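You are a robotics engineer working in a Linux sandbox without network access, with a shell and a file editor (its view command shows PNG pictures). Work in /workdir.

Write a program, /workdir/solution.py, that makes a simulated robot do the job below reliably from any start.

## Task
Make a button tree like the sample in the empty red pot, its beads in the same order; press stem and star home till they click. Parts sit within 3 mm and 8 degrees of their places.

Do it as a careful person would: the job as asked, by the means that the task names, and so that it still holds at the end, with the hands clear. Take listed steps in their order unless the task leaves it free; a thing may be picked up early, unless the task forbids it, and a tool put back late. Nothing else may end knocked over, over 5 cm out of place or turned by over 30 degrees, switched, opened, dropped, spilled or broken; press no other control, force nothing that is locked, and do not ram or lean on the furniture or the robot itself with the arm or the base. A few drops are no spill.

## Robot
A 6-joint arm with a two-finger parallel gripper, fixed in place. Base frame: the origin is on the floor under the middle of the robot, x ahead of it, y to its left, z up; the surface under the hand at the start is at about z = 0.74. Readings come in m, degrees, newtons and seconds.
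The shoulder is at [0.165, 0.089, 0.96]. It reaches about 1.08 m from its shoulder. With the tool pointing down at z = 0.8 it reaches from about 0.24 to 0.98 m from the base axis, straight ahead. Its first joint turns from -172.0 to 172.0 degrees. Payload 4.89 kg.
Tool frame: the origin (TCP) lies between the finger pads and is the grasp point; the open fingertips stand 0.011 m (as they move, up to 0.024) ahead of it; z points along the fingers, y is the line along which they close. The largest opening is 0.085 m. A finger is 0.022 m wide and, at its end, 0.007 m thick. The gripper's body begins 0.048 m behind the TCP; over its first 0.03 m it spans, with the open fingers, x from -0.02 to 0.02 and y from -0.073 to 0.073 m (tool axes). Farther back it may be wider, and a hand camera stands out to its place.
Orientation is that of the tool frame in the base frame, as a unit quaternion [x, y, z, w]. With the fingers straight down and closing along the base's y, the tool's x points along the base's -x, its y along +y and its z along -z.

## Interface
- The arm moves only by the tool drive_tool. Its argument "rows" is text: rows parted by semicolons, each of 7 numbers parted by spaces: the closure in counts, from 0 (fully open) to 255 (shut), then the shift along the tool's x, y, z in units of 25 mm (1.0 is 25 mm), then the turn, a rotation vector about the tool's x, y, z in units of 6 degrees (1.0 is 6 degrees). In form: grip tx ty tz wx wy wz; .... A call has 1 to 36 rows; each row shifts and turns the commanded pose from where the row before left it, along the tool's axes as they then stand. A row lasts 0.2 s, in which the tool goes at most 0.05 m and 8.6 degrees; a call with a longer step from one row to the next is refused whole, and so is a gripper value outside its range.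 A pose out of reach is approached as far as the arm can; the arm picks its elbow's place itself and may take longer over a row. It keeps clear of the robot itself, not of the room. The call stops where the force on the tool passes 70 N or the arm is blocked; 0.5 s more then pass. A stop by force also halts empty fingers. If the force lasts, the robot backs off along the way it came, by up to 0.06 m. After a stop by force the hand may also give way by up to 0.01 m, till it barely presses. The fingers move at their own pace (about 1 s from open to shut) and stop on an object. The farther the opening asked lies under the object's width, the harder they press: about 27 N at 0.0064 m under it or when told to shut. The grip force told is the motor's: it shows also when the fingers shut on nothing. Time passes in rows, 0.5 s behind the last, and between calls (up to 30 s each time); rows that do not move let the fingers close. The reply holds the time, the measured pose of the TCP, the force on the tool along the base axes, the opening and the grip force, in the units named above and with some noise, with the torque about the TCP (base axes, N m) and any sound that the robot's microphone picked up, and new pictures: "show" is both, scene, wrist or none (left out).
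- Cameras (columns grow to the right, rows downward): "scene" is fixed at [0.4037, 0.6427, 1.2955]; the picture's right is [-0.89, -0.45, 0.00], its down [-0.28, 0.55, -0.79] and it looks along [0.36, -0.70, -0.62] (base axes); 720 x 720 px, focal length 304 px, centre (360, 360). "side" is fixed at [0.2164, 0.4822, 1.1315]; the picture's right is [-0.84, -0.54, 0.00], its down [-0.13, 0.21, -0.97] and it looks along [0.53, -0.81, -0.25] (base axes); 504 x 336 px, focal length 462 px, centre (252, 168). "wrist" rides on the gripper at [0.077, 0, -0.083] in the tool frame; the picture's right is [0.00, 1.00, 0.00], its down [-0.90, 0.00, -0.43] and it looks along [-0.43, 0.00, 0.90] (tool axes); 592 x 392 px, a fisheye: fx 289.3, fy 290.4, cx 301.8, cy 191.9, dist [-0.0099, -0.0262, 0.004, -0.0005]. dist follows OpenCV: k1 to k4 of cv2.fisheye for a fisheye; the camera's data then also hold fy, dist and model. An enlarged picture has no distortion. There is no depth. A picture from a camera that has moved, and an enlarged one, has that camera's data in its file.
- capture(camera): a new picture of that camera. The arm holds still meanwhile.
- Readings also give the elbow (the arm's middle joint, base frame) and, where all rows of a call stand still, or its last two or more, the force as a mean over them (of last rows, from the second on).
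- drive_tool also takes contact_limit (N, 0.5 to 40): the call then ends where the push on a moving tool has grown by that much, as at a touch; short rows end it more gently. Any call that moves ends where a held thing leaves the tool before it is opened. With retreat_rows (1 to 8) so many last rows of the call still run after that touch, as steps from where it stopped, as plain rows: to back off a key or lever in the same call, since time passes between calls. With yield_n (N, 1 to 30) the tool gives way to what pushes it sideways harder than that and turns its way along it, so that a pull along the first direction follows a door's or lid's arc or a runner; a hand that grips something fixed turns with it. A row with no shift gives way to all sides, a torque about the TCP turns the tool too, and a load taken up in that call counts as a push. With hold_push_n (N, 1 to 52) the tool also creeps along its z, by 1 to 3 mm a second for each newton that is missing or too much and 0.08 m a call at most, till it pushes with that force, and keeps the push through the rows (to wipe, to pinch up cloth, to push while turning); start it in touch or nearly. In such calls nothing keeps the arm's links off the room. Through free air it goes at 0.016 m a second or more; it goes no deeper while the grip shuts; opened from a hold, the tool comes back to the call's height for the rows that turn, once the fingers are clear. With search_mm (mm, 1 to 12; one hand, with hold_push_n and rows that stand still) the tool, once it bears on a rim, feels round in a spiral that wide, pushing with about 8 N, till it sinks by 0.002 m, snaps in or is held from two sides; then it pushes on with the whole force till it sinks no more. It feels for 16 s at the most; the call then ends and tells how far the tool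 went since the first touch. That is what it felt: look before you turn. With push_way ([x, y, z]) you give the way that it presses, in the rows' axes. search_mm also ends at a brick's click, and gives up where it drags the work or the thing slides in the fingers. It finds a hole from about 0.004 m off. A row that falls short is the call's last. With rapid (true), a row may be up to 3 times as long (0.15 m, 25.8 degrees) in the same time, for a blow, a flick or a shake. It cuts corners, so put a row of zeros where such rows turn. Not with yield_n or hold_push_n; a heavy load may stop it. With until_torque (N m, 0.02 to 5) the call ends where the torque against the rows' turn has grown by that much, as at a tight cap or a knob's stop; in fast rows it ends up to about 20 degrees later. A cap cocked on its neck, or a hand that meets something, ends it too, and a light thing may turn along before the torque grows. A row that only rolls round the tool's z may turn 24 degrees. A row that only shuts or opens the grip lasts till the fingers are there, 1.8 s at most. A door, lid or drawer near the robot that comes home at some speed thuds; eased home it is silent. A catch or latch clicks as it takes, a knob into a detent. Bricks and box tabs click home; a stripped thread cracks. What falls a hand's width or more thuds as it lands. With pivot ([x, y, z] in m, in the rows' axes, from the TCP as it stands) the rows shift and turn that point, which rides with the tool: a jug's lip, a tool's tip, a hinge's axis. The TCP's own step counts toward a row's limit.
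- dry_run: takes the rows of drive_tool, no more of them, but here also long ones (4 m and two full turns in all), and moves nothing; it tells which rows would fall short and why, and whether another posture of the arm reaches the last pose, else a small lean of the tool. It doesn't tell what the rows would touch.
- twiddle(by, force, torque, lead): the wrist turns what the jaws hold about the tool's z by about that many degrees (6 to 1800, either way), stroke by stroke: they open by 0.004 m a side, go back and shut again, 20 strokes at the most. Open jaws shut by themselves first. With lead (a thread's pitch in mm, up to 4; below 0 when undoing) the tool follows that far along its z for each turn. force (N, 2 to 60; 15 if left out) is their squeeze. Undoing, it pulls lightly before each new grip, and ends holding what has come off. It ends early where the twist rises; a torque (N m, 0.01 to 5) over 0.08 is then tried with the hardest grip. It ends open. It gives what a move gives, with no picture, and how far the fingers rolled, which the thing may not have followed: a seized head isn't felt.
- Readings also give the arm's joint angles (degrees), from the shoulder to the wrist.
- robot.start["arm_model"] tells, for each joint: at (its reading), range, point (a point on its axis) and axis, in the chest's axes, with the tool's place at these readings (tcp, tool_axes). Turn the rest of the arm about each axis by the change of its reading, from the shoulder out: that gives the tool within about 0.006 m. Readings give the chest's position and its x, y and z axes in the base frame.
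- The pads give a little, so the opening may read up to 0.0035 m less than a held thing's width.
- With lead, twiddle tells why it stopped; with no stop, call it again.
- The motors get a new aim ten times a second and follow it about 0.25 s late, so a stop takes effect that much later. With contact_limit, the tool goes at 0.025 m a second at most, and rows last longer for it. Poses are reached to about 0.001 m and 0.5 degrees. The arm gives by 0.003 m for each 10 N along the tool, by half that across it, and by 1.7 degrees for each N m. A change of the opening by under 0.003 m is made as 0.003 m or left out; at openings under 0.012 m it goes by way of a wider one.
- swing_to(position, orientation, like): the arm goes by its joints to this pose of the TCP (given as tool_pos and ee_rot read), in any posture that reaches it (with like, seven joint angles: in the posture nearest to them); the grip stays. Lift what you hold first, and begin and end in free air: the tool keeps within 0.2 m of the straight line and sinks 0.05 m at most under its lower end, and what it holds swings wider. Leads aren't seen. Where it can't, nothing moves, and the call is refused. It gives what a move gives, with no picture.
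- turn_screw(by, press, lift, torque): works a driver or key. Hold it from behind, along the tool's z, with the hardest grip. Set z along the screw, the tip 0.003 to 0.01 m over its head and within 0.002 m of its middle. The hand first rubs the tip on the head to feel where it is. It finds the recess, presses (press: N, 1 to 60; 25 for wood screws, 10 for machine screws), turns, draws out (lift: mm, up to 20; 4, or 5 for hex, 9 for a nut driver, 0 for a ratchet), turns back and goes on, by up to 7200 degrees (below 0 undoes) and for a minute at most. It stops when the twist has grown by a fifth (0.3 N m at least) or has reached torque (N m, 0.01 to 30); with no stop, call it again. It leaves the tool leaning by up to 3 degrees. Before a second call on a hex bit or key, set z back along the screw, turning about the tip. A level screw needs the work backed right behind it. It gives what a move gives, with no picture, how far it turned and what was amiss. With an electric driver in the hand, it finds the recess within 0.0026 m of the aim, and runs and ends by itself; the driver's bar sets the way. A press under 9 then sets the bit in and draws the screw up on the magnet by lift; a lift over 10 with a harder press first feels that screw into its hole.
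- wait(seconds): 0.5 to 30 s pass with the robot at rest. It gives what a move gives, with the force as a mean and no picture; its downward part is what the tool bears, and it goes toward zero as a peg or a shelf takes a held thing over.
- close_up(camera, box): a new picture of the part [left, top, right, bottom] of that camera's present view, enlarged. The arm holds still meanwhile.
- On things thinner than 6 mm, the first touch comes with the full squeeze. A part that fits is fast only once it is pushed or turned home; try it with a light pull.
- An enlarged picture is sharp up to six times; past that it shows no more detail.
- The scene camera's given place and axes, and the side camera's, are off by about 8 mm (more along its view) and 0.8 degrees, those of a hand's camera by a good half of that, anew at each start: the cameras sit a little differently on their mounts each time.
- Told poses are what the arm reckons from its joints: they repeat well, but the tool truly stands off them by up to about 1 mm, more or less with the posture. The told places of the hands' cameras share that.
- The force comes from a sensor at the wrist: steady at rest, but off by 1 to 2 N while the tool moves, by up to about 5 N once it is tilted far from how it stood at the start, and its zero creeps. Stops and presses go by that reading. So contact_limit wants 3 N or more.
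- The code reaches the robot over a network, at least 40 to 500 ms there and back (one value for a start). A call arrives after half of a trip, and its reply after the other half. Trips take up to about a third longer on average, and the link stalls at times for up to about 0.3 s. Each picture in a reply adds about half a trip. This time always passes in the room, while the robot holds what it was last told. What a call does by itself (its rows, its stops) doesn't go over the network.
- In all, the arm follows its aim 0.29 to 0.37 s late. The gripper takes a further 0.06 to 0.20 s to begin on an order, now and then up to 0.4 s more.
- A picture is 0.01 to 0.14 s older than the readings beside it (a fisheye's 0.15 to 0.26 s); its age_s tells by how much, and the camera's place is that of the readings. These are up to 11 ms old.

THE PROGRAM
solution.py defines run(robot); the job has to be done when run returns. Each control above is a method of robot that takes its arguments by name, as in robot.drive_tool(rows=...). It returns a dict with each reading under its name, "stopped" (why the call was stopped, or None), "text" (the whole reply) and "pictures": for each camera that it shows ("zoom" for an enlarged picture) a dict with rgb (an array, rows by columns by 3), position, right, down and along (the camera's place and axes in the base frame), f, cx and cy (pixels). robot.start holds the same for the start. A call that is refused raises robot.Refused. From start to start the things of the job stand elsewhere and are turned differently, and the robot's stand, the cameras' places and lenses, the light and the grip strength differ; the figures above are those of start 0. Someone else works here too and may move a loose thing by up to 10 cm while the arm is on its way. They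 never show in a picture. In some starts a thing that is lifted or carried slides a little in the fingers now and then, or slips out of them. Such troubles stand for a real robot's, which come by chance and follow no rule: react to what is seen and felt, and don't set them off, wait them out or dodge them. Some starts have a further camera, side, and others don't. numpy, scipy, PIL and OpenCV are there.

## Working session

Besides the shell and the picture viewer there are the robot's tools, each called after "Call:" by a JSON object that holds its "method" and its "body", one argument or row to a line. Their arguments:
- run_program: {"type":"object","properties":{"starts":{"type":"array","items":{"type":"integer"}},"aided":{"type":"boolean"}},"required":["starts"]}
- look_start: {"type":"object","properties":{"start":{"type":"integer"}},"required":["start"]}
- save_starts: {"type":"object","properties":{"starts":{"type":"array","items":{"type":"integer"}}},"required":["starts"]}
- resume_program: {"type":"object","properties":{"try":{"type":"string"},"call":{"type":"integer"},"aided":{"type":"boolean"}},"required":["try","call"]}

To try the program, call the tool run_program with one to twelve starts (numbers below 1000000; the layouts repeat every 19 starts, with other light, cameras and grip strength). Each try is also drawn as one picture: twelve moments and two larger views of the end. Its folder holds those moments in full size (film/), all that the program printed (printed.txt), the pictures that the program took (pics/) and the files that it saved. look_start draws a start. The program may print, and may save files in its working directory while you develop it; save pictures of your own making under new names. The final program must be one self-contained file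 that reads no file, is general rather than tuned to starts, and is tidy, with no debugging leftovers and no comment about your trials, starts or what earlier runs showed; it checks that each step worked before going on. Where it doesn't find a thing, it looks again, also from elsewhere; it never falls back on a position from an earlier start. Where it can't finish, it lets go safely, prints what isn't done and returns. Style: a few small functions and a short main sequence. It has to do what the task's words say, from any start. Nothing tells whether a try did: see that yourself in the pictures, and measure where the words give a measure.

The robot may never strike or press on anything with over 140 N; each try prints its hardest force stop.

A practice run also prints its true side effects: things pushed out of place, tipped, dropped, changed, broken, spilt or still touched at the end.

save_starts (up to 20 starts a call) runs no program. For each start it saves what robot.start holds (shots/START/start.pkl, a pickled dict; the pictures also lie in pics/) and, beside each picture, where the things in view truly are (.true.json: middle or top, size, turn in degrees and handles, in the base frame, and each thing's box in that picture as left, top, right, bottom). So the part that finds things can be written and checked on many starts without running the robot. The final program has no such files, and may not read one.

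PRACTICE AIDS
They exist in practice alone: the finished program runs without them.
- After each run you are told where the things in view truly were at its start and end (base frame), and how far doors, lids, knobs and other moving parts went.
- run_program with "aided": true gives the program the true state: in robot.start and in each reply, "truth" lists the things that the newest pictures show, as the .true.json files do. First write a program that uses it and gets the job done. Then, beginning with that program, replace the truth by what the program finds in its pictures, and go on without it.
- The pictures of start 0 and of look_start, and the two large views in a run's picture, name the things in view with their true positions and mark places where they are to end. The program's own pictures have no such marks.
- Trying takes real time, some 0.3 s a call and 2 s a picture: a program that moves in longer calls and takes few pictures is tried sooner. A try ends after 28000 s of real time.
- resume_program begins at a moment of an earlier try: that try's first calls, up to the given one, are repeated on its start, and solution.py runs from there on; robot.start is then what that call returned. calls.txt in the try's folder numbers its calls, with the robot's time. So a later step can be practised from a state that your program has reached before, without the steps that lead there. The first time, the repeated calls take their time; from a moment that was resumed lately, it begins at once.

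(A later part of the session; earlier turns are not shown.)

```bash
cd /workdir && ls && wc -l src/*.py solution.py && cat mk.sh mki.py && cat src/g_build.py
```

```text
base.py
dev.py
e1.py
e2.py
e3.py
e3s.py
e4.py
ed.py
feas.py
hooks.py
inject.py
lg.sh
mk.sh
mki.py
mont.py
pics
replay.py
runs
shots
sim.py
solution.py
src
src_v1
src_v2
src_v3
st.py
start0
t1.py
t10.py
t11.py
t12.py
t13.py
t14.py
t15.py
t16.py
t17.py
t2.py
t3.py
t4.py
t5.py
t6.py
t7.py
t8.py
t9.py
tools_t.py
v
vis.py
x1.py
x2.py
    91 src/a_geometry.py
    69 src/b_picture.py
    68 src/c_hand.py
   156 src/d_shapes.py
   230 src/e_room.py
   319 src/f_find.py
    99 src/fit.py
   387 src/g_build.py
     9 src/shapes.py
  1414 solution.py
  2842 total
#!/bin/bash
cd /workdir; cat src/[a-z]_*.py "$@" > solution.py; python3 -c "import ast;ast.parse(open('solution.py').read())"; wc -l solution.py
import sys,pickle,subprocess
modes={int(a.split('=')[0]):a.split('=')[1] for a in sys.argv[2:]}
pos={s:list(map(float,pickle.load(open(f'/workdir/shots/{s}/start.pkl','rb'))['tool_pos'])) for s in modes}
open('/tmp/inj.py','w').write(open('/workdir/inject.py').read().replace('@POS@',repr(pos)).replace('@MODES@',repr(modes)).replace('@SEED@',sys.argv[1]))
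subprocess.run(['/workdir/mk.sh','hooks.py','/tmp/inj.py'])
# ---------------------------------------------------------------- picking up

FINGER = 0.011  # half a finger's width
PALM = 0.045  # how far behind the TCP the stem's tip may come
TIP = TABLE + 0.208  # the height of the stem's tip when it is home
HOVER = 0.025 * UP  # from the tree's top to the foot of what is about to go on
UPRIGHT_GRIP = {STEM: 0.057, STAR: -0.003, REEL: -0.002}  # where the fingertips end, over the middle
LYING_GRIP = {STEM: 0.06, STAR: 0.0065}  # where the fingers take it, along its axis


def lies_flat(thing):
    """Whether it is the star, on one of its faces."""
    return thing.shape is STAR and abs(thing.axes[2, 1]) > 0.7


def grip_width(thing):
    return 2 * STAR.radius if lies_flat(thing) else thing.shape.width


def grasps(thing, yaws, tilts):
    """Poses whose lower fingertip corner comes just past the place where the thing is taken."""
    if thing.upright:
        corner, half = thing.along(UPRIGHT_GRIP.get(thing.shape, -0.012)), thing.shape.half
    else:
        corner, half = thing.along(LYING_GRIP.get(thing.shape, 0)) - 0.012 * UP, 0
    tilt = np.radians(tilts)
    inset = np.clip(0.3 * half / (abs(np.tan(tilt)) + 1e-9), 0.003, FINGER)
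    offset = np.stack([np.copysign(FINGER - inset * np.cos(tilt), tilt), 0 * tilt,
                       finger_reach(grip_width(thing)) + inset * abs(np.sin(tilt))], -1)
    bottom = thing.place[2] - thing.shape.depth(thing.axes)
    return posed(at_height(corner, max(corner[2], bottom)), offset, yaws, tilts)


def square_yaws(thing):
    """All yaws, counted from one at which the fingers close squarely on the thing, and which of them are askew."""
    if abs(thing.axes[2, 2]) > 0.9 and thing.shape is not STAR:
        return YAWS, np.zeros(len(YAWS), bool)
    on_edge = thing.shape is STAR and not lies_flat(thing)
    return YAWS + yaw_of(np.cross(thing.axes[:, 1], UP) if on_edge else thing.axes[:, 2]), YAWS % 180 != 0


def reach_costs(hand, room, thing, poses):
    return sum(room.risk(shifted(poses, approach(thing) * share), hand.gap, ignore=[thing]) for share in (0, 0.5, 1))


def approach(thing):
    return UP * (0.056 if thing.shape is STEM else 0.04)


def proper_grasp(hand, room, thing, target):
    """The grasp that has room, and leans least, both here and with the thing held upright over the target."""
    axis, (yaws, askew) = thing.axes[:, 2], square_yaws(thing)
    poses = grasps(thing, yaws, TILTS)
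    costs = reach_costs(hand, room, thing, poses) + BLOCKED * askew
    costs += (TILTS / 8) ** 2 * np.where(TILTS < 0, 1.5, 1) + norm(heading(yaws) - heading(0.0)) ** 2
    above = Thing(thing.name, thing.shape, target + thing.shape.half * UP + HOVER, UPRIGHT)
    there = room.risk(grasps(above, YAWS, TILTS), grip_width(thing), ignore=[thing]).reshape(len(LEANS), -1).min(1)
    later = (TILTS + np.degrees(np.arctan2(heading(yaws) @ axis, axis[2])) + 180) % 360 - 180
    costs += np.minimum(np.interp(later, LEANS, there), 100) + (later / 8) ** 2 + 100 * np.maximum(abs(later) / 60 - 1, 0)
    if costs.min() < BLOCKED:
        return poses[np.argmin(costs)]


def makeshift_grasp(hand, room, thing):
    """Any grasp that has room, off its place or askew, to get the thing out of a tight spot."""
    yaws, askew = square_yaws(thing)
    options, costs = [], []
    for share in (-1, -0.5, 0, 0.5, 1):
        step = (share - 1) * 0.07 * thing.axes[:, 2] if thing.shape is STEM else share * 0.007 * heading(yaws)
        options.append(grasps(thing, yaws, TILTS))
        options[-1][:, :3] += step
        costs.append(reach_costs(hand, room, thing, options[-1]) + (TILTS / 8) ** 2 + 20 * share ** 2
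                     + askew * (BLOCKED if thing.shape in LYING_GRIP else 20))
    return cheapest(np.vstack(options), np.hstack(costs), f"take the {thing.name}")


def grip(hand, room, thing, grasp):
    """Looks at the thing from just above the grasp, takes it and lifts it."""
    width, opening, planned = grip_width(thing), hand.gap, thing.place
    go(hand, room, shifted(grasp, approach(thing)))
    if not measure(hand, thing, level(0.004) + turns(UP * 0.03 * (thing.upright or thing.shape is not STEM))):
        room.forget(thing)
        raise Failed(f"the {thing.name} is not where it was")
    if apart(planned, thing.place) > 0.006:
        room.note(thing)
        raise Failed(f"the {thing.name} has shifted")
    grasp = shifted(grasp, thing.place - planned)
    hand.follow(shifted(grasp, 0.8 * approach(thing)))
    hand.follow(grasp, stride=0.004, contact_limit=4)
    askew = abs(hand.axes[:, 1] @ thing.axes[:, 2]) > 0.1
    if hand.pose[2] < grasp[2] + 0.003:
        hand.jaws(0 if askew else max(width - 0.012, 0))
    room.forget(thing)
    if not 0.004 < hand.gap < opening - 0.004 or not askew and abs(hand.gap - width) > 0.004:
        room.mishaps.append(grasp)
        hand.jaws(opening)
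        hand.shift(approach(thing))
        raise Failed(f"the fingers missed the {thing.name}")
    place = (thing.place - hand.pose[:3]) @ hand.axes * [1, 0, 1]
    hand.load = Thing(thing.name, thing.shape, place, hand.axes.T @ thing.axes)
    hand.picked_at, hand.picked_gap = hand.pose, hand.gap
    hand.shift(0.035 * UP, stride=0.007)
    check_hold(hand)


def pick(hand, room, thing, target):
    hand.jaws(grip_width(thing) + (0.025 if thing.shape is STEM else 0.016))
    grasp = proper_grasp(hand, room, thing, target)
    if grasp is None:
        hand.jaws(grip_width(thing) + 0.01)
        grip(hand, room, thing, makeshift_grasp(hand, room, thing))
        lay_aside(hand, room, thing)
    grip(hand, room, thing, grasp)


def let_go(hand, rise):
    hand.load = None
    hand.jaws(hand.gap + 0.016)
    hand.shift(rise * UP, stride=0.015)


def set_down(hand, room, pose):
    """Feels its way down to the pose and leaves the load there."""
    go(hand, room, shifted(pose, 0.035 * UP))
    hand.follow(shifted(pose, -0.004 * UP), stride=0.002, contact_limit=3)
    let_go(hand, 0.08)


def lay_aside(hand, room, thing):
    """Sets the load down on a free part of the table, turned so that it can be taken better."""
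    load, spots = hand.load, GROUND[::8, ::8][GROUND[::8, ::8, 0] > room.low[0] + 0.18]
    spot = spots[np.argmax(np.minimum(room.clearance(spots, ()), 0.1) - 0.1 * apart(spots, room.middle))]
    turned = tool_axes(posed(spot, np.zeros(3), YAWS, TILTS)) @ load.axes
    poses = posed(np.array([spot + load.shape.depth(axes) * UP for axes in turned]), load.place, YAWS, TILTS)
    axis = turned[:, :, 2]
    awkward = 1000 * abs(axis[:, 2]) + 20 * axis[:, 0] if load.shape is STEM else -200 * axis[:, 2]
    costs = room.risk(poses, hand.gap) + room.risk(shifted(poses, 0.035 * UP), hand.gap, load) + awkward
    set_down(hand, room, cheapest(poses, costs, f"put the {thing.name} down"))
    thing.place = spot
    raise Failed(f"the {thing.name} has to be taken anew")


def measure_load(hand):
    """Corrects how the held thing sits between the fingers; True if it shows, and upright."""
    load, (x, y, z) = hand.load, hand.axes.T
    place, axes = hand.pose[:3] + hand.axes @ load.place, hand.axes @ load.axes
    if load.shape is STEM:  # seen nearly end on, it does not show how far it stands out
        freedom = slides(x * 0.001, y * 0.0005) + turns(y * 0.04, x * 0.005, arm=place - hand.pose[:3])
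    else:
        freedom = slides(x * 0.002, y * 0.0005, z * 0.003) + turns(y * 0.04, x * 0.005)
    picture = hand.close_up(place, max(load.shape.radius, 0.7 * load.shape.half) + 0.012)
    sides = [UPRIGHT, FLIPPED] if load.shape in BUTTONS else [UPRIGHT]
    seen, match = best_guess(picture, [(load.shape, place, axes @ side) for side in sides], freedom)
    if match > GOOD:
        load.place, load.axes = (seen.place - hand.pose[:3]) @ hand.axes, hand.axes.T @ seen.axes
    return match > GOOD and seen.upright


# ---------------------------------------------------------------- putting on the tree

PRESS = {STEM: 11, STAR: 18}  # newtons that make it click
FEEL_ROUND = MM * np.array([(0, 0), (2.5, 0), (-2.5, 0), (0, 2.5), (0, -2.5), (5, 0), (-5, 0)])  # ahead and aside


def seat_of(tree, shape):
    """The height of the next piece's middle when it is home."""
    return TIP - STEM.half if shape is STEM else TIP + 0.01 if shape is STAR else SEATS[len(tree) - 2]


def top_of(tree):
    """Where the next piece goes on: the pot's hole, and then the stem's tip."""
    return tree[:2][-1].along(tree[:2][-1].shape.half)


def holding_at(hand, point, yaw):
    """The pose that holds the load upright with its foot at the point."""
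    axis = hand.load.axes[:, 2]
    return posed(point, hand.load.along(-hand.load.shape.half), yaw, np.degrees(np.arctan2(-axis[0], -axis[2])))


def foot_of_load(hand):
    return hand.pose[:3] + hand.axes @ hand.load.along(-hand.load.shape.half)


def lower(hand, foot, stride, force=4):
    """Feels its way till the load's foot is at that point, or something bears it."""
    hand.shift(foot - foot_of_load(hand), stride=stride, contact_limit=force)
    check_hold(hand)


def measure_top(hand, tree):
    """Finds the pot's hole, or the stem's tip, which has some play."""
    if len(tree) == 1:
        return measure(hand, tree[0], level(0.003))
    pot, stem = tree[:2]
    stem.place, stem.axes = at_height(pot.place, TIP - STEM.half), UPRIGHT
    found = measure(hand, stem, level(0.001) + turns(*UPRIGHT[:2] * 0.012, arm=0.08 * UP))
    return found and apart(top_of(tree), pot.place) < 0.01


def look_at_top(hand, room, tree, distance, yaw):
    """Measures the tree's top; if it is not there, searches the table for the pot."""
    face(hand, room, top_of(tree), distance, yaw, tilt=10)
    if not measure_top(hand, tree):
        room.forget(*tree)
        pot = search(hand, room, "the pot", find_pot, [RED_RIM], afresh=True)
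        for thing in tree:
            thing.place = at_height(pot.place, thing.place[2])
            room.note(thing)
        raise Failed("the pot is not where it was")


def choose_yaw(hand, room, tree):
    """The yaw with the most room for putting the load on; None if it cannot be held upright there."""
    yaws, top = np.unique(YAWS), top_of(tree)
    poses = holding_at(hand, top + HOVER, yaws)
    costs = room.risk(poses, hand.gap, hand.load, tree) + (yaws / 60) ** 2
    for depth in (0, 0.025 if hand.load.shape in PRESS else 0.06):
        costs += room.risk(holding_at(hand, top - depth * UP, yaws), hand.gap, ignore=tree)
    if costs.min() < BLOCKED and abs(poses[0, 4]) < 75 and abs(hand.load.axes[1, 2]) < 0.1:
        return yaws[np.argmin(costs)]


def start_on(hand, room, tree, yaw):
    """Lines the load up with the tree's top and feels it on, a few millimetres deep."""
    look_at_top(hand, room, tree, 0.14 + 2 * hand.load.shape.half, yaw)
    top, depth = top_of(tree), 0.005 if hand.load.shape is STAR else 0.012
    go(hand, room, holding_at(hand, top + HOVER, yaw))
    if not measure_load(hand):
        raise Failed(f"the {hand.load.name} does not sit as expected in the fingers")
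    hand.follow(holding_at(hand, top + 0.01 * UP, yaw), stride=0.012)
    for offset in FEEL_ROUND @ heading(yaw + np.array([0, 90])):
        lower(hand, top + offset + 0.003 * UP, 0.003)
        lower(hand, top + offset - depth * UP, 0.001)
        if foot_of_load(hand)[2] < top[2] - 0.55 * depth:
            return
        hand.shift((top[2] + 0.01 - foot_of_load(hand)[2]) * UP, stride=0.004)
    raise Failed(f"the {hand.load.name} does not go on")


def press_home(hand, tree):
    """Presses the held stem or star straight down till it clicks; False if it does not."""
    shape, clicks = hand.load.shape, hand.clicks
    home = at_height(tree[0].place if shape is STAR else foot_of_load(hand), seat_of(tree, shape) - shape.half)
    lower(hand, home + 0.005 * UP, 0.002)
    for limit in (PRESS[shape], PRESS[shape] + 6):
        if hand.clicks == clicks:
            lower(hand, home - 0.016 * UP, 0.001, limit)
    return hand.clicks > clicks


def slide_down(hand, tree):
    """Leads the held part down the stem as far as the palm allows."""
    shape = hand.load.shape
    deepest = TIP - (PALM + hand.load.place[2]) / np.cos(np.radians(hand.pose[4]))
    lower(hand, at_height(tree[0].place, max(deepest, seat_of(tree, shape) + 0.001) - shape.half), 0.003)


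def put_on(hand, room, tree, thing):
    yaw = choose_yaw(hand, room, tree)
    if yaw is None:
        lay_aside(hand, room, thing)
    start_on(hand, room, tree, yaw)
    if thing.shape not in PRESS:
        slide_down(hand, tree)
    elif not press_home(hand, tree):
        hand.shift(0.05 * UP, stride=0.004)
        lay_aside(hand, room, thing)
    thing.axes = hand.axes @ hand.load.axes
    let_go(hand, TIP + 0.08 - hand.pose[2])


def sits_on(hand, room, tree, thing, yaw):
    """Looks whether the thing is on the tree, and notes it there if so."""
    seat = at_height(tree[0].place, seat_of(tree, thing.shape))
    seen = Thing(thing.name, thing.shape, seat, thing.axes if thing.shape is STAR else UPRIGHT)
    room.note(seen)
    try:
        face(hand, room, seen.along(thing.shape.half), 0.2, yaw, tilt=25)
    finally:
        room.forget(seen)
    loose = thing.shape in PRESS
    if not measure(hand, seen, level(0.0015) + slides(UP * (0.004 if loose else 0.002)) + turns(UP * 0.1)):
        return False
    if apart(seen.place, seat) > 0.007 or abs(seen.place[2] - seat[2]) > (0.012 if loose else 0.006):
        return False
    thing.place, thing.axes = seat, seen.axes
    room.note(thing)
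    return True


def bring(hand, room, tree, thing):
    """Fetches the thing and puts it on the tree, starting over if it gets away."""
    for _ in range(24):
        try:
            if hand.load:
                put_on(hand, room, tree, thing)
            elif thing in room.things:
                pick(hand, room, thing, top_of(tree))
            elif any(sits_on(hand, room, tree, thing, hand.pose[3] + turn) for turn in (0, 50)):
                return
            else:
                look_at_top(hand, room, tree, 0.2, 0.0)
                find_again(hand, room, thing, tree)
        except Failed as trouble:
            print(f"Once more: {trouble}.")
    raise GiveUp(f"the {thing.name} could not be put on")


def press_from_top(hand, room, thing):
    """Presses on the thing's top with the shut fingertips."""
    hand.jaws(0)
    poses = posed(thing.along(thing.shape.half + 0.025), [0, 0, finger_reach(0)], YAWS, TILTS)
    above = cheapest(poses, room.risk(poses, 0) + (TILTS / 3) ** 2 + (YAWS / 60) ** 2, "press")
    go(hand, room, above)
    hand.follow(shifted(above, -0.037 * UP), stride=0.001, contact_limit=25)
    hand.follow(above, stride=0.01)


def add(hand, room, tree, thing):
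    """Makes the thing the tree's next piece; stem and star have to click."""
    clicks = hand.clicks
    bring(hand, room, tree, thing)
    for _ in range(2):
        if thing.shape in PRESS and hand.clicks == clicks:
            press_from_top(hand, room, thing)
    if thing.shape in PRESS and hand.clicks == clicks:
        raise GiveUp(f"the {thing.name} did not click")
    tree.append(thing)


# ---------------------------------------------------------------- the job

SAMPLE_TREE = Shape([(0, -100), (30, -100), (30, 100), (0, 100)])  # the room that it takes


def take_stock(hand, room):
    """Finds the pot and returns it with its pieces in the order in which they go on."""
    survey(hand, room)
    sample = search(hand, room, "the sample", find_pot, SAMPLE_MARKS)
    room.note(sample)
    room.note(Thing("sample tree", SAMPLE_TREE, sample.along(0.12), UPRIGHT))
    pot = search(hand, room, "the empty pot", find_empty_pot)
    stem = search(hand, room, "the stem", find_stem)
    room.note(stem)
    star = search(hand, room, "the star", find_star)
    room.note(star)
    search(hand, room, "a part", find_parts, list(LAYERS))
    room.clutter = room.unexplained(0.01)
    beads = iter(search(hand, room, "the order of the beads", beads_like, sample))
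    by_shape = {thing.shape: thing for thing in room.things}
    return pot, [stem] + [next(beads) if shape is BEAD else by_shape[shape] for shape in LAYERS] + [star]


def check_tree(hand, room, tree):
    beads = [thing for thing in tree if thing.shape is BEAD]
    for yaw in yaw_of(tree[0].place - SHOULDER) + np.array([0, -40, 40]):
        colours = read_tree(hand, room, tree[0], yaw)
        if colours and alike(colours, beads) == beads:
            return
    raise GiveUp("the finished tree does not look like the sample")


def withdraw(hand, room):
    """Puts back whatever is held and takes the hand clear."""
    try:
        if hand.load:
            set_down(hand, room, hand.picked_at)
        go(hand, room, OVERVIEW)
    except (Failed, hand.robot.Refused) as trouble:
        print(f"The hand stays where it is: {trouble}.")


def run(robot):
    hand = Hand(robot)
    hand.follow(shifted(hand.pose, UP * (OVERVIEW[2] - hand.pose[2])), OVERVIEW)
    room, tree = Room(hand.look()), []
    try:
        pot, pieces = take_stock(hand, room)
        tree.append(pot)
        for piece in pieces:
            add(hand, room, tree, piece)
        check_tree(hand, room, tree)
        print("The tree is done.")
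    except (Failed, GiveUp, robot.Refused) as trouble:
        print(f"The tree is not done, as {trouble}. {len(tree[1:])} of its {len(LAYERS) + 2} pieces are on.")
    withdraw(hand, room)
```

Call:
{"method": "run_program", "body": {
  "starts": [1,3,6,7,9,11],
  "aided": true
}}

```text
start 1: the program ran to its end; ended at 1167 s after 502 calls; force stops 0; side effects: none; picture: runs/030_start1/film.png
truly, at the start (base frame, m): empty tree pot middle [0.732, -0.165, 0.763], turned -7.0 degrees; trunk reel middle [0.588, -0.263, 0.753], turned -18.0 degrees; largest tree button middle [0.46, -0.406, 0.745], turned 73.0 degrees; barrel bead middle [0.87, -0.046, 0.748], turned -58.0 degrees; large tree button middle [0.555, -0.363, 0.745], turned -177.0 degrees; barrel bead middle [0.479, -0.022, 0.748], turned 52.0 degrees; medium tree button middle [0.92, -0.442, 0.745], turned 102.0 degrees; barrel bead middle [0.792, -0.257, 0.748], turned -67.0 degrees; small tree button middle [0.506, -0.115, 0.744], turned -180.0 degrees; barrel bead middle [0.918, -0.145, 0.748], turned -51.0 degrees; smallest tree button middle [0.593, -0.199, 0.744], turned 113.0 degrees; barrel bead middle [0.723, -0.275, 0.748], turned -85.0 degrees; tree stem middle [0.824, -0.365, 0.839], turned -119.0 degrees; tree star middle [0.779, -0.34, 0.786], turned -119.0 degrees; large turntable middle [0.66, 0.118, 0.757], turned -65.0 degrees; long spacer middle [0.6, 0.247, 0.762], turned -90.0 degrees
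truly, at the end (base frame, m): empty tree pot middle [0.732, -0.165, 0.763], turned -7.0 degrees; trunk reel middle [0.732, -0.165, 0.799], turned -24.0 degrees; largest tree button middle [0.733, -0.164, 0.816], turned 75.0 degrees; barrel bead middle [0.732, -0.165, 0.829], turned -80.0 degrees; large tree button middle [0.732, -0.165, 0.841], turned -173.0 degrees; barrel bead middle [0.732, -0.165, 0.853], turned 44.0 degrees; medium tree button middle [0.732, -0.165, 0.866], turned 157.0 degrees; barrel bead middle [0.732, -0.165, 0.878], turned -85.0 degrees; small tree button middle [0.732, -0.165, 0.891], turned 179.0 degrees; barrel bead middle [0.732, -0.165, 0.903], turned -101.0 degrees; smallest tree button middle [0.732, -0.165, 0.916], turned 28.0 degrees; barrel bead middle [0.732, -0.165, 0.928], turned -45.0 degrees; tree stem middle [0.732, -0.165, 0.855], turned -90.0 degrees; tree star middle [0.733, -0.165, 0.958], turned -50.0 degrees
Once more: the button slipped out.
Once more: the button slipped out.
Once more: the button slipped out.
Once more: the button slipped out.
Once more: the button slipped out.
Once more: the star slipped out.
Once more: the star has to be taken anew.
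The tree is done.

start 3: the program ran to its end; ended at 1175 s after 491 calls; force stops 0; side effects: tree orange on the floor; picture: runs/030_start3/film.png
truly, at the start (base frame, m): empty tree pot middle [0.439, -0.058, 0.763], turned 116.0 degrees; trunk reel middle [0.862, -0.042, 0.753], turned -17.0 degrees; largest tree button middle [0.81, -0.352, 0.745], turned -46.0 degrees; barrel bead middle [0.739, -0.247, 0.748], turned 100.0 degrees; large tree button middle [0.681, -0.135, 0.745], turned -29.0 degrees; barrel bead middle [0.524, -0.415, 0.748], turned 72.0 degrees; medium tree button middle [0.865, -0.117, 0.745], turned -30.0 degrees; barrel bead middle [0.635, -0.203, 0.748], turned -125.0 degrees; small tree button middle [0.561, -0.366, 0.744], turned 77.0 degrees; barrel bead middle [0.533, -0.105, 0.748], turned 50.0 degrees; smallest tree button middle [0.69, -0.447, 0.744], turned 35.0 degrees; barrel bead middle [0.611, -0.073, 0.748], turned 64.0 degrees; tree stem middle [0.687, -0.324, 0.839], turned -64.0 degrees; tree star middle [0.64, -0.347, 0.786], turned -64.0 degrees; long spacer middle [0.55, 0.247, 0.762], turned -90.0 degrees; large turntable middle [0.61, 0.118, 0.757], turned -65.0 degrees
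truly, at the end (base frame, m): empty tree pot middle [0.439, -0.058, 0.763], turned 116.0 degrees; trunk reel middle [0.439, -0.058, 0.799], turned -33.0 degrees; largest tree button middle [0.439, -0.058, 0.816], turned -46.0 degrees; barrel bead middle [0.439, -0.058, 0.829], turned 127.0 degrees; large tree button middle [0.439, -0.058, 0.841], turned -30.0 degrees; barrel bead middle [0.44, -0.058, 0.853], turned -90.0 degrees; medium tree button middle [0.44, -0.058, 0.866], turned -30.0 degrees; barrel bead middle [0.44, -0.059, 0.878], turned -120.0 degrees; small tree button middle [0.44, -0.059, 0.891], turned 79.0 degrees; barrel bead middle [-1.553, 1.775, 0.01], turned -55.0 degrees; smallest tree button middle [0.69, -0.447, 0.744], turned 35.0 degrees; barrel bead middle [0.611, -0.073, 0.748], turned 64.0 degrees; tree stem middle [0.44, -0.058, 0.855], turned -75.0 degrees; tree star middle [0.64, -0.347, 0.786], turned -64.0 degrees
Once more: the stem does not go on.
Once more: the stem does not go on.
Once more: the stem does not go on.
Once more: the stem does not go on.
Once more: the bead slipped out.
Once more: the bead slipped out.
Once more: the bead slipped out.
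Once more: the bead slipped out.
The tree is not done, as the bead cannot be found. 9 of its 13 pieces are on.

start 6: the program ran to its end; ended at 894 s after 394 calls; force stops 0; side effects: none; picture: runs/030_start6/film.png
truly, at the start (base frame, m): empty tree pot middle [0.691, -0.168, 0.763], turned 13.0 degrees; trunk reel middle [0.501, -0.257, 0.753], turned -16.0 degrees; largest tree button middle [0.373, -0.396, 0.745], turned 164.0 degrees; barrel bead middle [0.814, -0.103, 0.748], turned -10.0 degrees; large tree button middle [0.771, -0.284, 0.745], turned 177.0 degrees; barrel bead middle [0.67, -0.056, 0.748], turned -147.0 degrees; medium tree button middle [0.847, -0.335, 0.745], turned -152.0 degrees; barrel bead middle [0.554, -0.079, 0.748], turned 149.0 degrees; small tree button middle [0.627, -0.294, 0.744], turned 65.0 degrees; barrel bead middle [0.524, -0.176, 0.748], turned 10.0 degrees; smallest tree button middle [0.444, -0.255, 0.744], turned 151.0 degrees; barrel bead middle [0.614, -0.348, 0.748], turned 68.0 degrees; tree stem middle [0.704, -0.449, 0.839], turned -111.0 degrees; tree star middle [0.656, -0.43, 0.786], turned -111.0 degrees; stem holder middle [0.68, -0.439, 0.757], turned -111.0 degrees
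truly, at the end (base frame, m): empty tree pot middle [0.691, -0.168, 0.763], turned 13.0 degrees; trunk reel middle [0.691, -0.169, 0.799], turned -76.0 degrees; largest tree button middle [0.692, -0.168, 0.816], turned 166.0 degrees; barrel bead middle [0.691, -0.169, 0.829], turned 21.0 degrees; large tree button middle [0.692, -0.169, 0.841], turned 173.0 degrees; barrel bead middle [0.691, -0.169, 0.853], turned -134.0 degrees; medium tree button middle [0.692, -0.169, 0.866], turned -153.0 degrees; barrel bead middle [0.692, -0.169, 0.878], turned 147.0 degrees; small tree button middle [0.691, -0.168, 0.891], turned 23.0 degrees; barrel bead middle [0.691, -0.168, 0.903], turned 9.0 degrees; smallest tree button middle [0.691, -0.168, 0.916], turned 150.0 degrees; barrel bead middle [0.691, -0.168, 0.928], turned 73.0 degrees; tree stem middle [0.692, -0.168, 0.855], turned -62.0 degrees; tree star middle [0.692, -0.168, 0.958], turned -71.0 degrees
Once more: the reel slipped out.
Once more: the star slipped out.
The tree is done.

start 7: the program ran to its end; ended at 2090 s after 906 calls; force stops 0; side effects: none; picture: runs/030_start7/film.png
truly, at the start (base frame, m): empty tree pot middle [0.801, -0.179, 0.763], turned -87.0 degrees; trunk reel middle [0.904, -0.092, 0.753], turned -116.0 degrees; largest tree button middle [0.816, -0.313, 0.745], turned 6.0 degrees; barrel bead middle [0.748, -0.017, 0.748], turned -111.0 degrees; large tree button middle [0.658, -0.222, 0.745], turned -179.0 degrees; barrel bead middle [0.576, -0.12, 0.748], turned 43.0 degrees; medium tree button middle [0.544, -0.306, 0.745], turned 86.0 degrees; barrel bead middle [0.732, -0.098, 0.748], turned 147.0 degrees; small tree button middle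 [0.939, -0.245, 0.744], turned 2.0 degrees; barrel bead middle [0.873, -0.041, 0.748], turned 79.0 degrees; smallest tree button middle [0.799, -0.056, 0.744], turned 89.0 degrees; barrel bead middle [0.881, -0.181, 0.748], turned -80.0 degrees; tree stem middle [0.762, -0.424, 0.839], turned -116.0 degrees; tree star middle [0.716, -0.4, 0.786], turned -116.0 degrees
truly, at the end (base frame, m): empty tree pot middle [0.801, -0.179, 0.763], turned -88.0 degrees; trunk reel middle [0.801, -0.18, 0.799], turned -133.0 degrees; largest tree button middle [0.801, -0.179, 0.816], turned 9.0 degrees; barrel bead middle [0.8, -0.18, 0.829], turned -117.0 degrees; large tree button middle [0.8, -0.18, 0.841], turned -171.0 degrees; barrel bead middle [0.8, -0.18, 0.853], turned 34.0 degrees; medium tree button middle [0.8, -0.18, 0.866], turned -98.0 degrees; barrel bead middle [0.8, -0.181, 0.878], turned 146.0 degrees; small tree button middle [0.8, -0.181, 0.891], turned -26.0 degrees; barrel bead middle [0.8, -0.182, 0.903], turned 59.0 degrees; smallest tree button middle [0.799, -0.182, 0.916], turned 93.0 degrees; barrel bead middle [0.799, -0.182, 0.928], turned -17.0 degrees; tree stem middle [0.8, -0.181, 0.871], turned -36.0 degrees; tree star middle [0.799, -0.183, 0.975], turned -21.0 degrees
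Once more: the stem does not go on.
Once more: the stem does not go on.
Once more: the stem does not go on.
Once more: the button slipped out.
Once more: the button slipped out.
Once more: the button slipped out.
Once more: the button has to be taken anew.
Once more: the button slipped out.
Once more: the bead is not where it was.
Once more: the button slipped out.
Once more: the star slipped out.
Once more: the star slipped out.
Once more: the pot is not where it was.
Once more: the pot is not where it was.
Once more: the pot is not where it was.
Once more: the pot is not where it was.
Once more: the pot is not where it was.
Once more: the pot is not where it was.
Once more: the pot is not where it was.
Once more: the pot is not where it was.
Once more: the pot is not where it was.
Once more: the pot is not where it was.
Once more: the pot is not where it was.
Once more: the pot is not where it was.
Once more: the pot is not where it was.
Once more: the pot is not where it was.
Once more: the pot is not where it was.
Once more: the pot is not where it was.
Once more: the pot is not where it was.
Once more: the pot is not where it was.
Once more: the pot is not where it was.
The tree is not done, as the star could not be put on. 12 of its 13 pieces are on.

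start 9: the program ran to its end; ended at 1014 s after 429 calls; force stops 0; side effects: none; picture: runs/030_start9/film.png
truly, at the start (base frame, m): empty tree pot middle [0.483, -0.135, 0.763], turned -106.0 degrees; trunk reel middle [0.871, -0.032, 0.753], turned -85.0 degrees; largest tree button middle [0.733, -0.192, 0.745], turned 161.0 degrees; barrel bead middle [0.557, -0.274, 0.748], turned -44.0 degrees; large tree button middle [0.646, -0.37, 0.745], turned -18.0 degrees; barrel bead middle [0.855, -0.095, 0.748], turned 33.0 degrees; medium tree button middle [0.619, -0.118, 0.745], turned -43.0 degrees; barrel bead middle [0.912, -0.364, 0.748], turned 46.0 degrees; small tree button middle [0.773, -0.08, 0.744], turned 156.0 degrees; barrel bead middle [0.809, -0.166, 0.748], turned 162.0 degrees; smallest tree button middle [0.605, -0.298, 0.744], turned 1.0 degrees; barrel bead middle [0.573, -0.445, 0.748], turned -71.0 degrees; tree stem middle [0.822, -0.477, 0.839], turned -91.0 degrees; tree star middle [0.77, -0.476, 0.786], turned -91.0 degrees
truly, at the end (base frame, m): empty tree pot middle [0.483, -0.135, 0.763], turned -106.0 degrees; trunk reel middle [0.483, -0.135, 0.799], turned 79.0 degrees; largest tree button middle [0.483, -0.135, 0.816], turned 158.0 degrees; barrel bead middle [0.483, -0.136, 0.829], turned -31.0 degrees; large tree button middle [0.483, -0.135, 0.841], turned -21.0 degrees; barrel bead middle [0.483, -0.136, 0.853], turned 37.0 degrees; medium tree button middle [0.483, -0.136, 0.866], turned -22.0 degrees; barrel bead middle [0.483, -0.135, 0.878], turned 21.0 degrees; small tree button middle [0.483, -0.136, 0.891], turned 157.0 degrees; barrel bead middle [0.483, -0.136, 0.903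], turned 162.0 degrees; smallest tree button middle [0.483, -0.136, 0.916], turned 0.0 degrees; barrel bead middle [0.482, -0.136, 0.928], turned -71.0 degrees; tree stem middle [0.483, -0.136, 0.855], turned 101.0 degrees; tree star middle [0.483, -0.136, 0.958], turned 91.0 degrees
Once more: the stem slipped out.
Once more: the reel slipped out.
Once more: the star slipped out.
NOTE 1010.6 out of reach, approached as far as the arm can: row 7 (row 7: the arm can't take that pose from this posture; short by 0
The tree is not done, as the arm was held up (None). 13 of its 13 pieces are on.

start 11: the program ran to its end; ended at 1023 s after 455 calls; force stops 0; side effects: none; picture: runs/030_start11/film.png
truly, at the start (base frame, m): empty tree pot middle [0.641, -0.039, 0.763], turned 135.0 degrees; trunk reel middle [0.754, -0.196, 0.753], turned -61.0 degrees; largest tree button middle [0.543, -0.227, 0.745], turned -175.0 degrees; barrel bead middle [0.665, 0.097, 0.748], turned -160.0 degrees; large tree button middle [0.424, -0.254, 0.745], turned 179.0 degrees; barrel bead middle [0.785, 0.001, 0.748], turned -51.0 degrees; medium tree button middle [0.77, 0.071, 0.745], turned -132.0 degrees; barrel bead middle [0.437, -0.001, 0.748], turned -164.0 degrees; small tree button middle [0.557, -0.315, 0.744], turned -24.0 degrees; barrel bead middle [0.771, -0.073, 0.748], turned 5.0 degrees; smallest tree button middle [0.834, -0.179, 0.744], turned -131.0 degrees; barrel bead middle [0.511, -0.012, 0.748], turned -146.0 degrees; tree stem middle [0.765, -0.279, 0.839], turned -101.0 degrees; tree star middle [0.714, -0.268, 0.786], turned -101.0 degrees; large turntable middle [0.61, 0.218, 0.757], turned -65.0 degrees; small turntable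 middle [0.767, 0.231, 0.754], turned -130.0 degrees
truly, at the end (base frame, m): empty tree pot middle [0.641, -0.039, 0.763], turned 135.0 degrees; trunk reel middle [0.641, -0.039, 0.799], turned -72.0 degrees; largest tree button middle [0.641, -0.039, 0.816], turned 70.0 degrees; barrel bead middle [0.641, -0.04, 0.829], turned -154.0 degrees; large tree button middle [0.641, -0.039, 0.841], turned 175.0 degrees; barrel bead middle [0.641, -0.039, 0.853], turned -35.0 degrees; medium tree button middle [0.641, -0.039, 0.866], turned 128.0 degrees; barrel bead middle [0.641, -0.039, 0.878], turned -155.0 degrees; small tree button middle [0.64, -0.039, 0.891], turned -178.0 degrees; barrel bead middle [0.641, -0.039, 0.903], turned 40.0 degrees; smallest tree button middle [0.965, 0.001, 0.745], turned -13.0 degrees; barrel bead middle [0.511, -0.012, 0.748], turned -146.0 degrees; tree stem middle [0.641, -0.039, 0.855], turned -50.0 degrees; tree star middle [0.715, -0.268, 0.786], turned -100.0 degrees
Once more: the button slipped out.
Once more: the button has to be taken anew.
Once more: the button slipped out.
Once more: the button slipped out.
Once more: the button slipped out.
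Once more: the bead has shifted.
Once more: the button slipped out.
Once more: the arm has no room to take the button.
Once more: the arm has no room to take the button.
Once more: the arm has no room to take the button.
Once more: the arm has no room to take the button.
Once more: the arm has no room to take the button.
Once more: the arm has no room to take the button.
Once more: the arm has no room to take the button.
Once more: the arm has no room to take the button.
Once more: the arm has no room to take the button.
Once more: the arm has no room to take the button.
Once more: the arm has no room to take the button.
Once more: the arm has no room to take the button.
Once more: the arm has no room to take the button.
Once more: the arm has no room to take the button.
Once more: the arm has no room to take the button.
Once more: the arm has no room to take the button.
Once more: the arm has no room to take the button.
Once more: the arm has no room to take the button.
Once more: the arm has no room to take the button.
Once more: the arm has no room to take the button.
Once more: the arm has no room to take the button.
The tree is not done, as the button could not be put on. 10 of its 13 pieces are on.
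```

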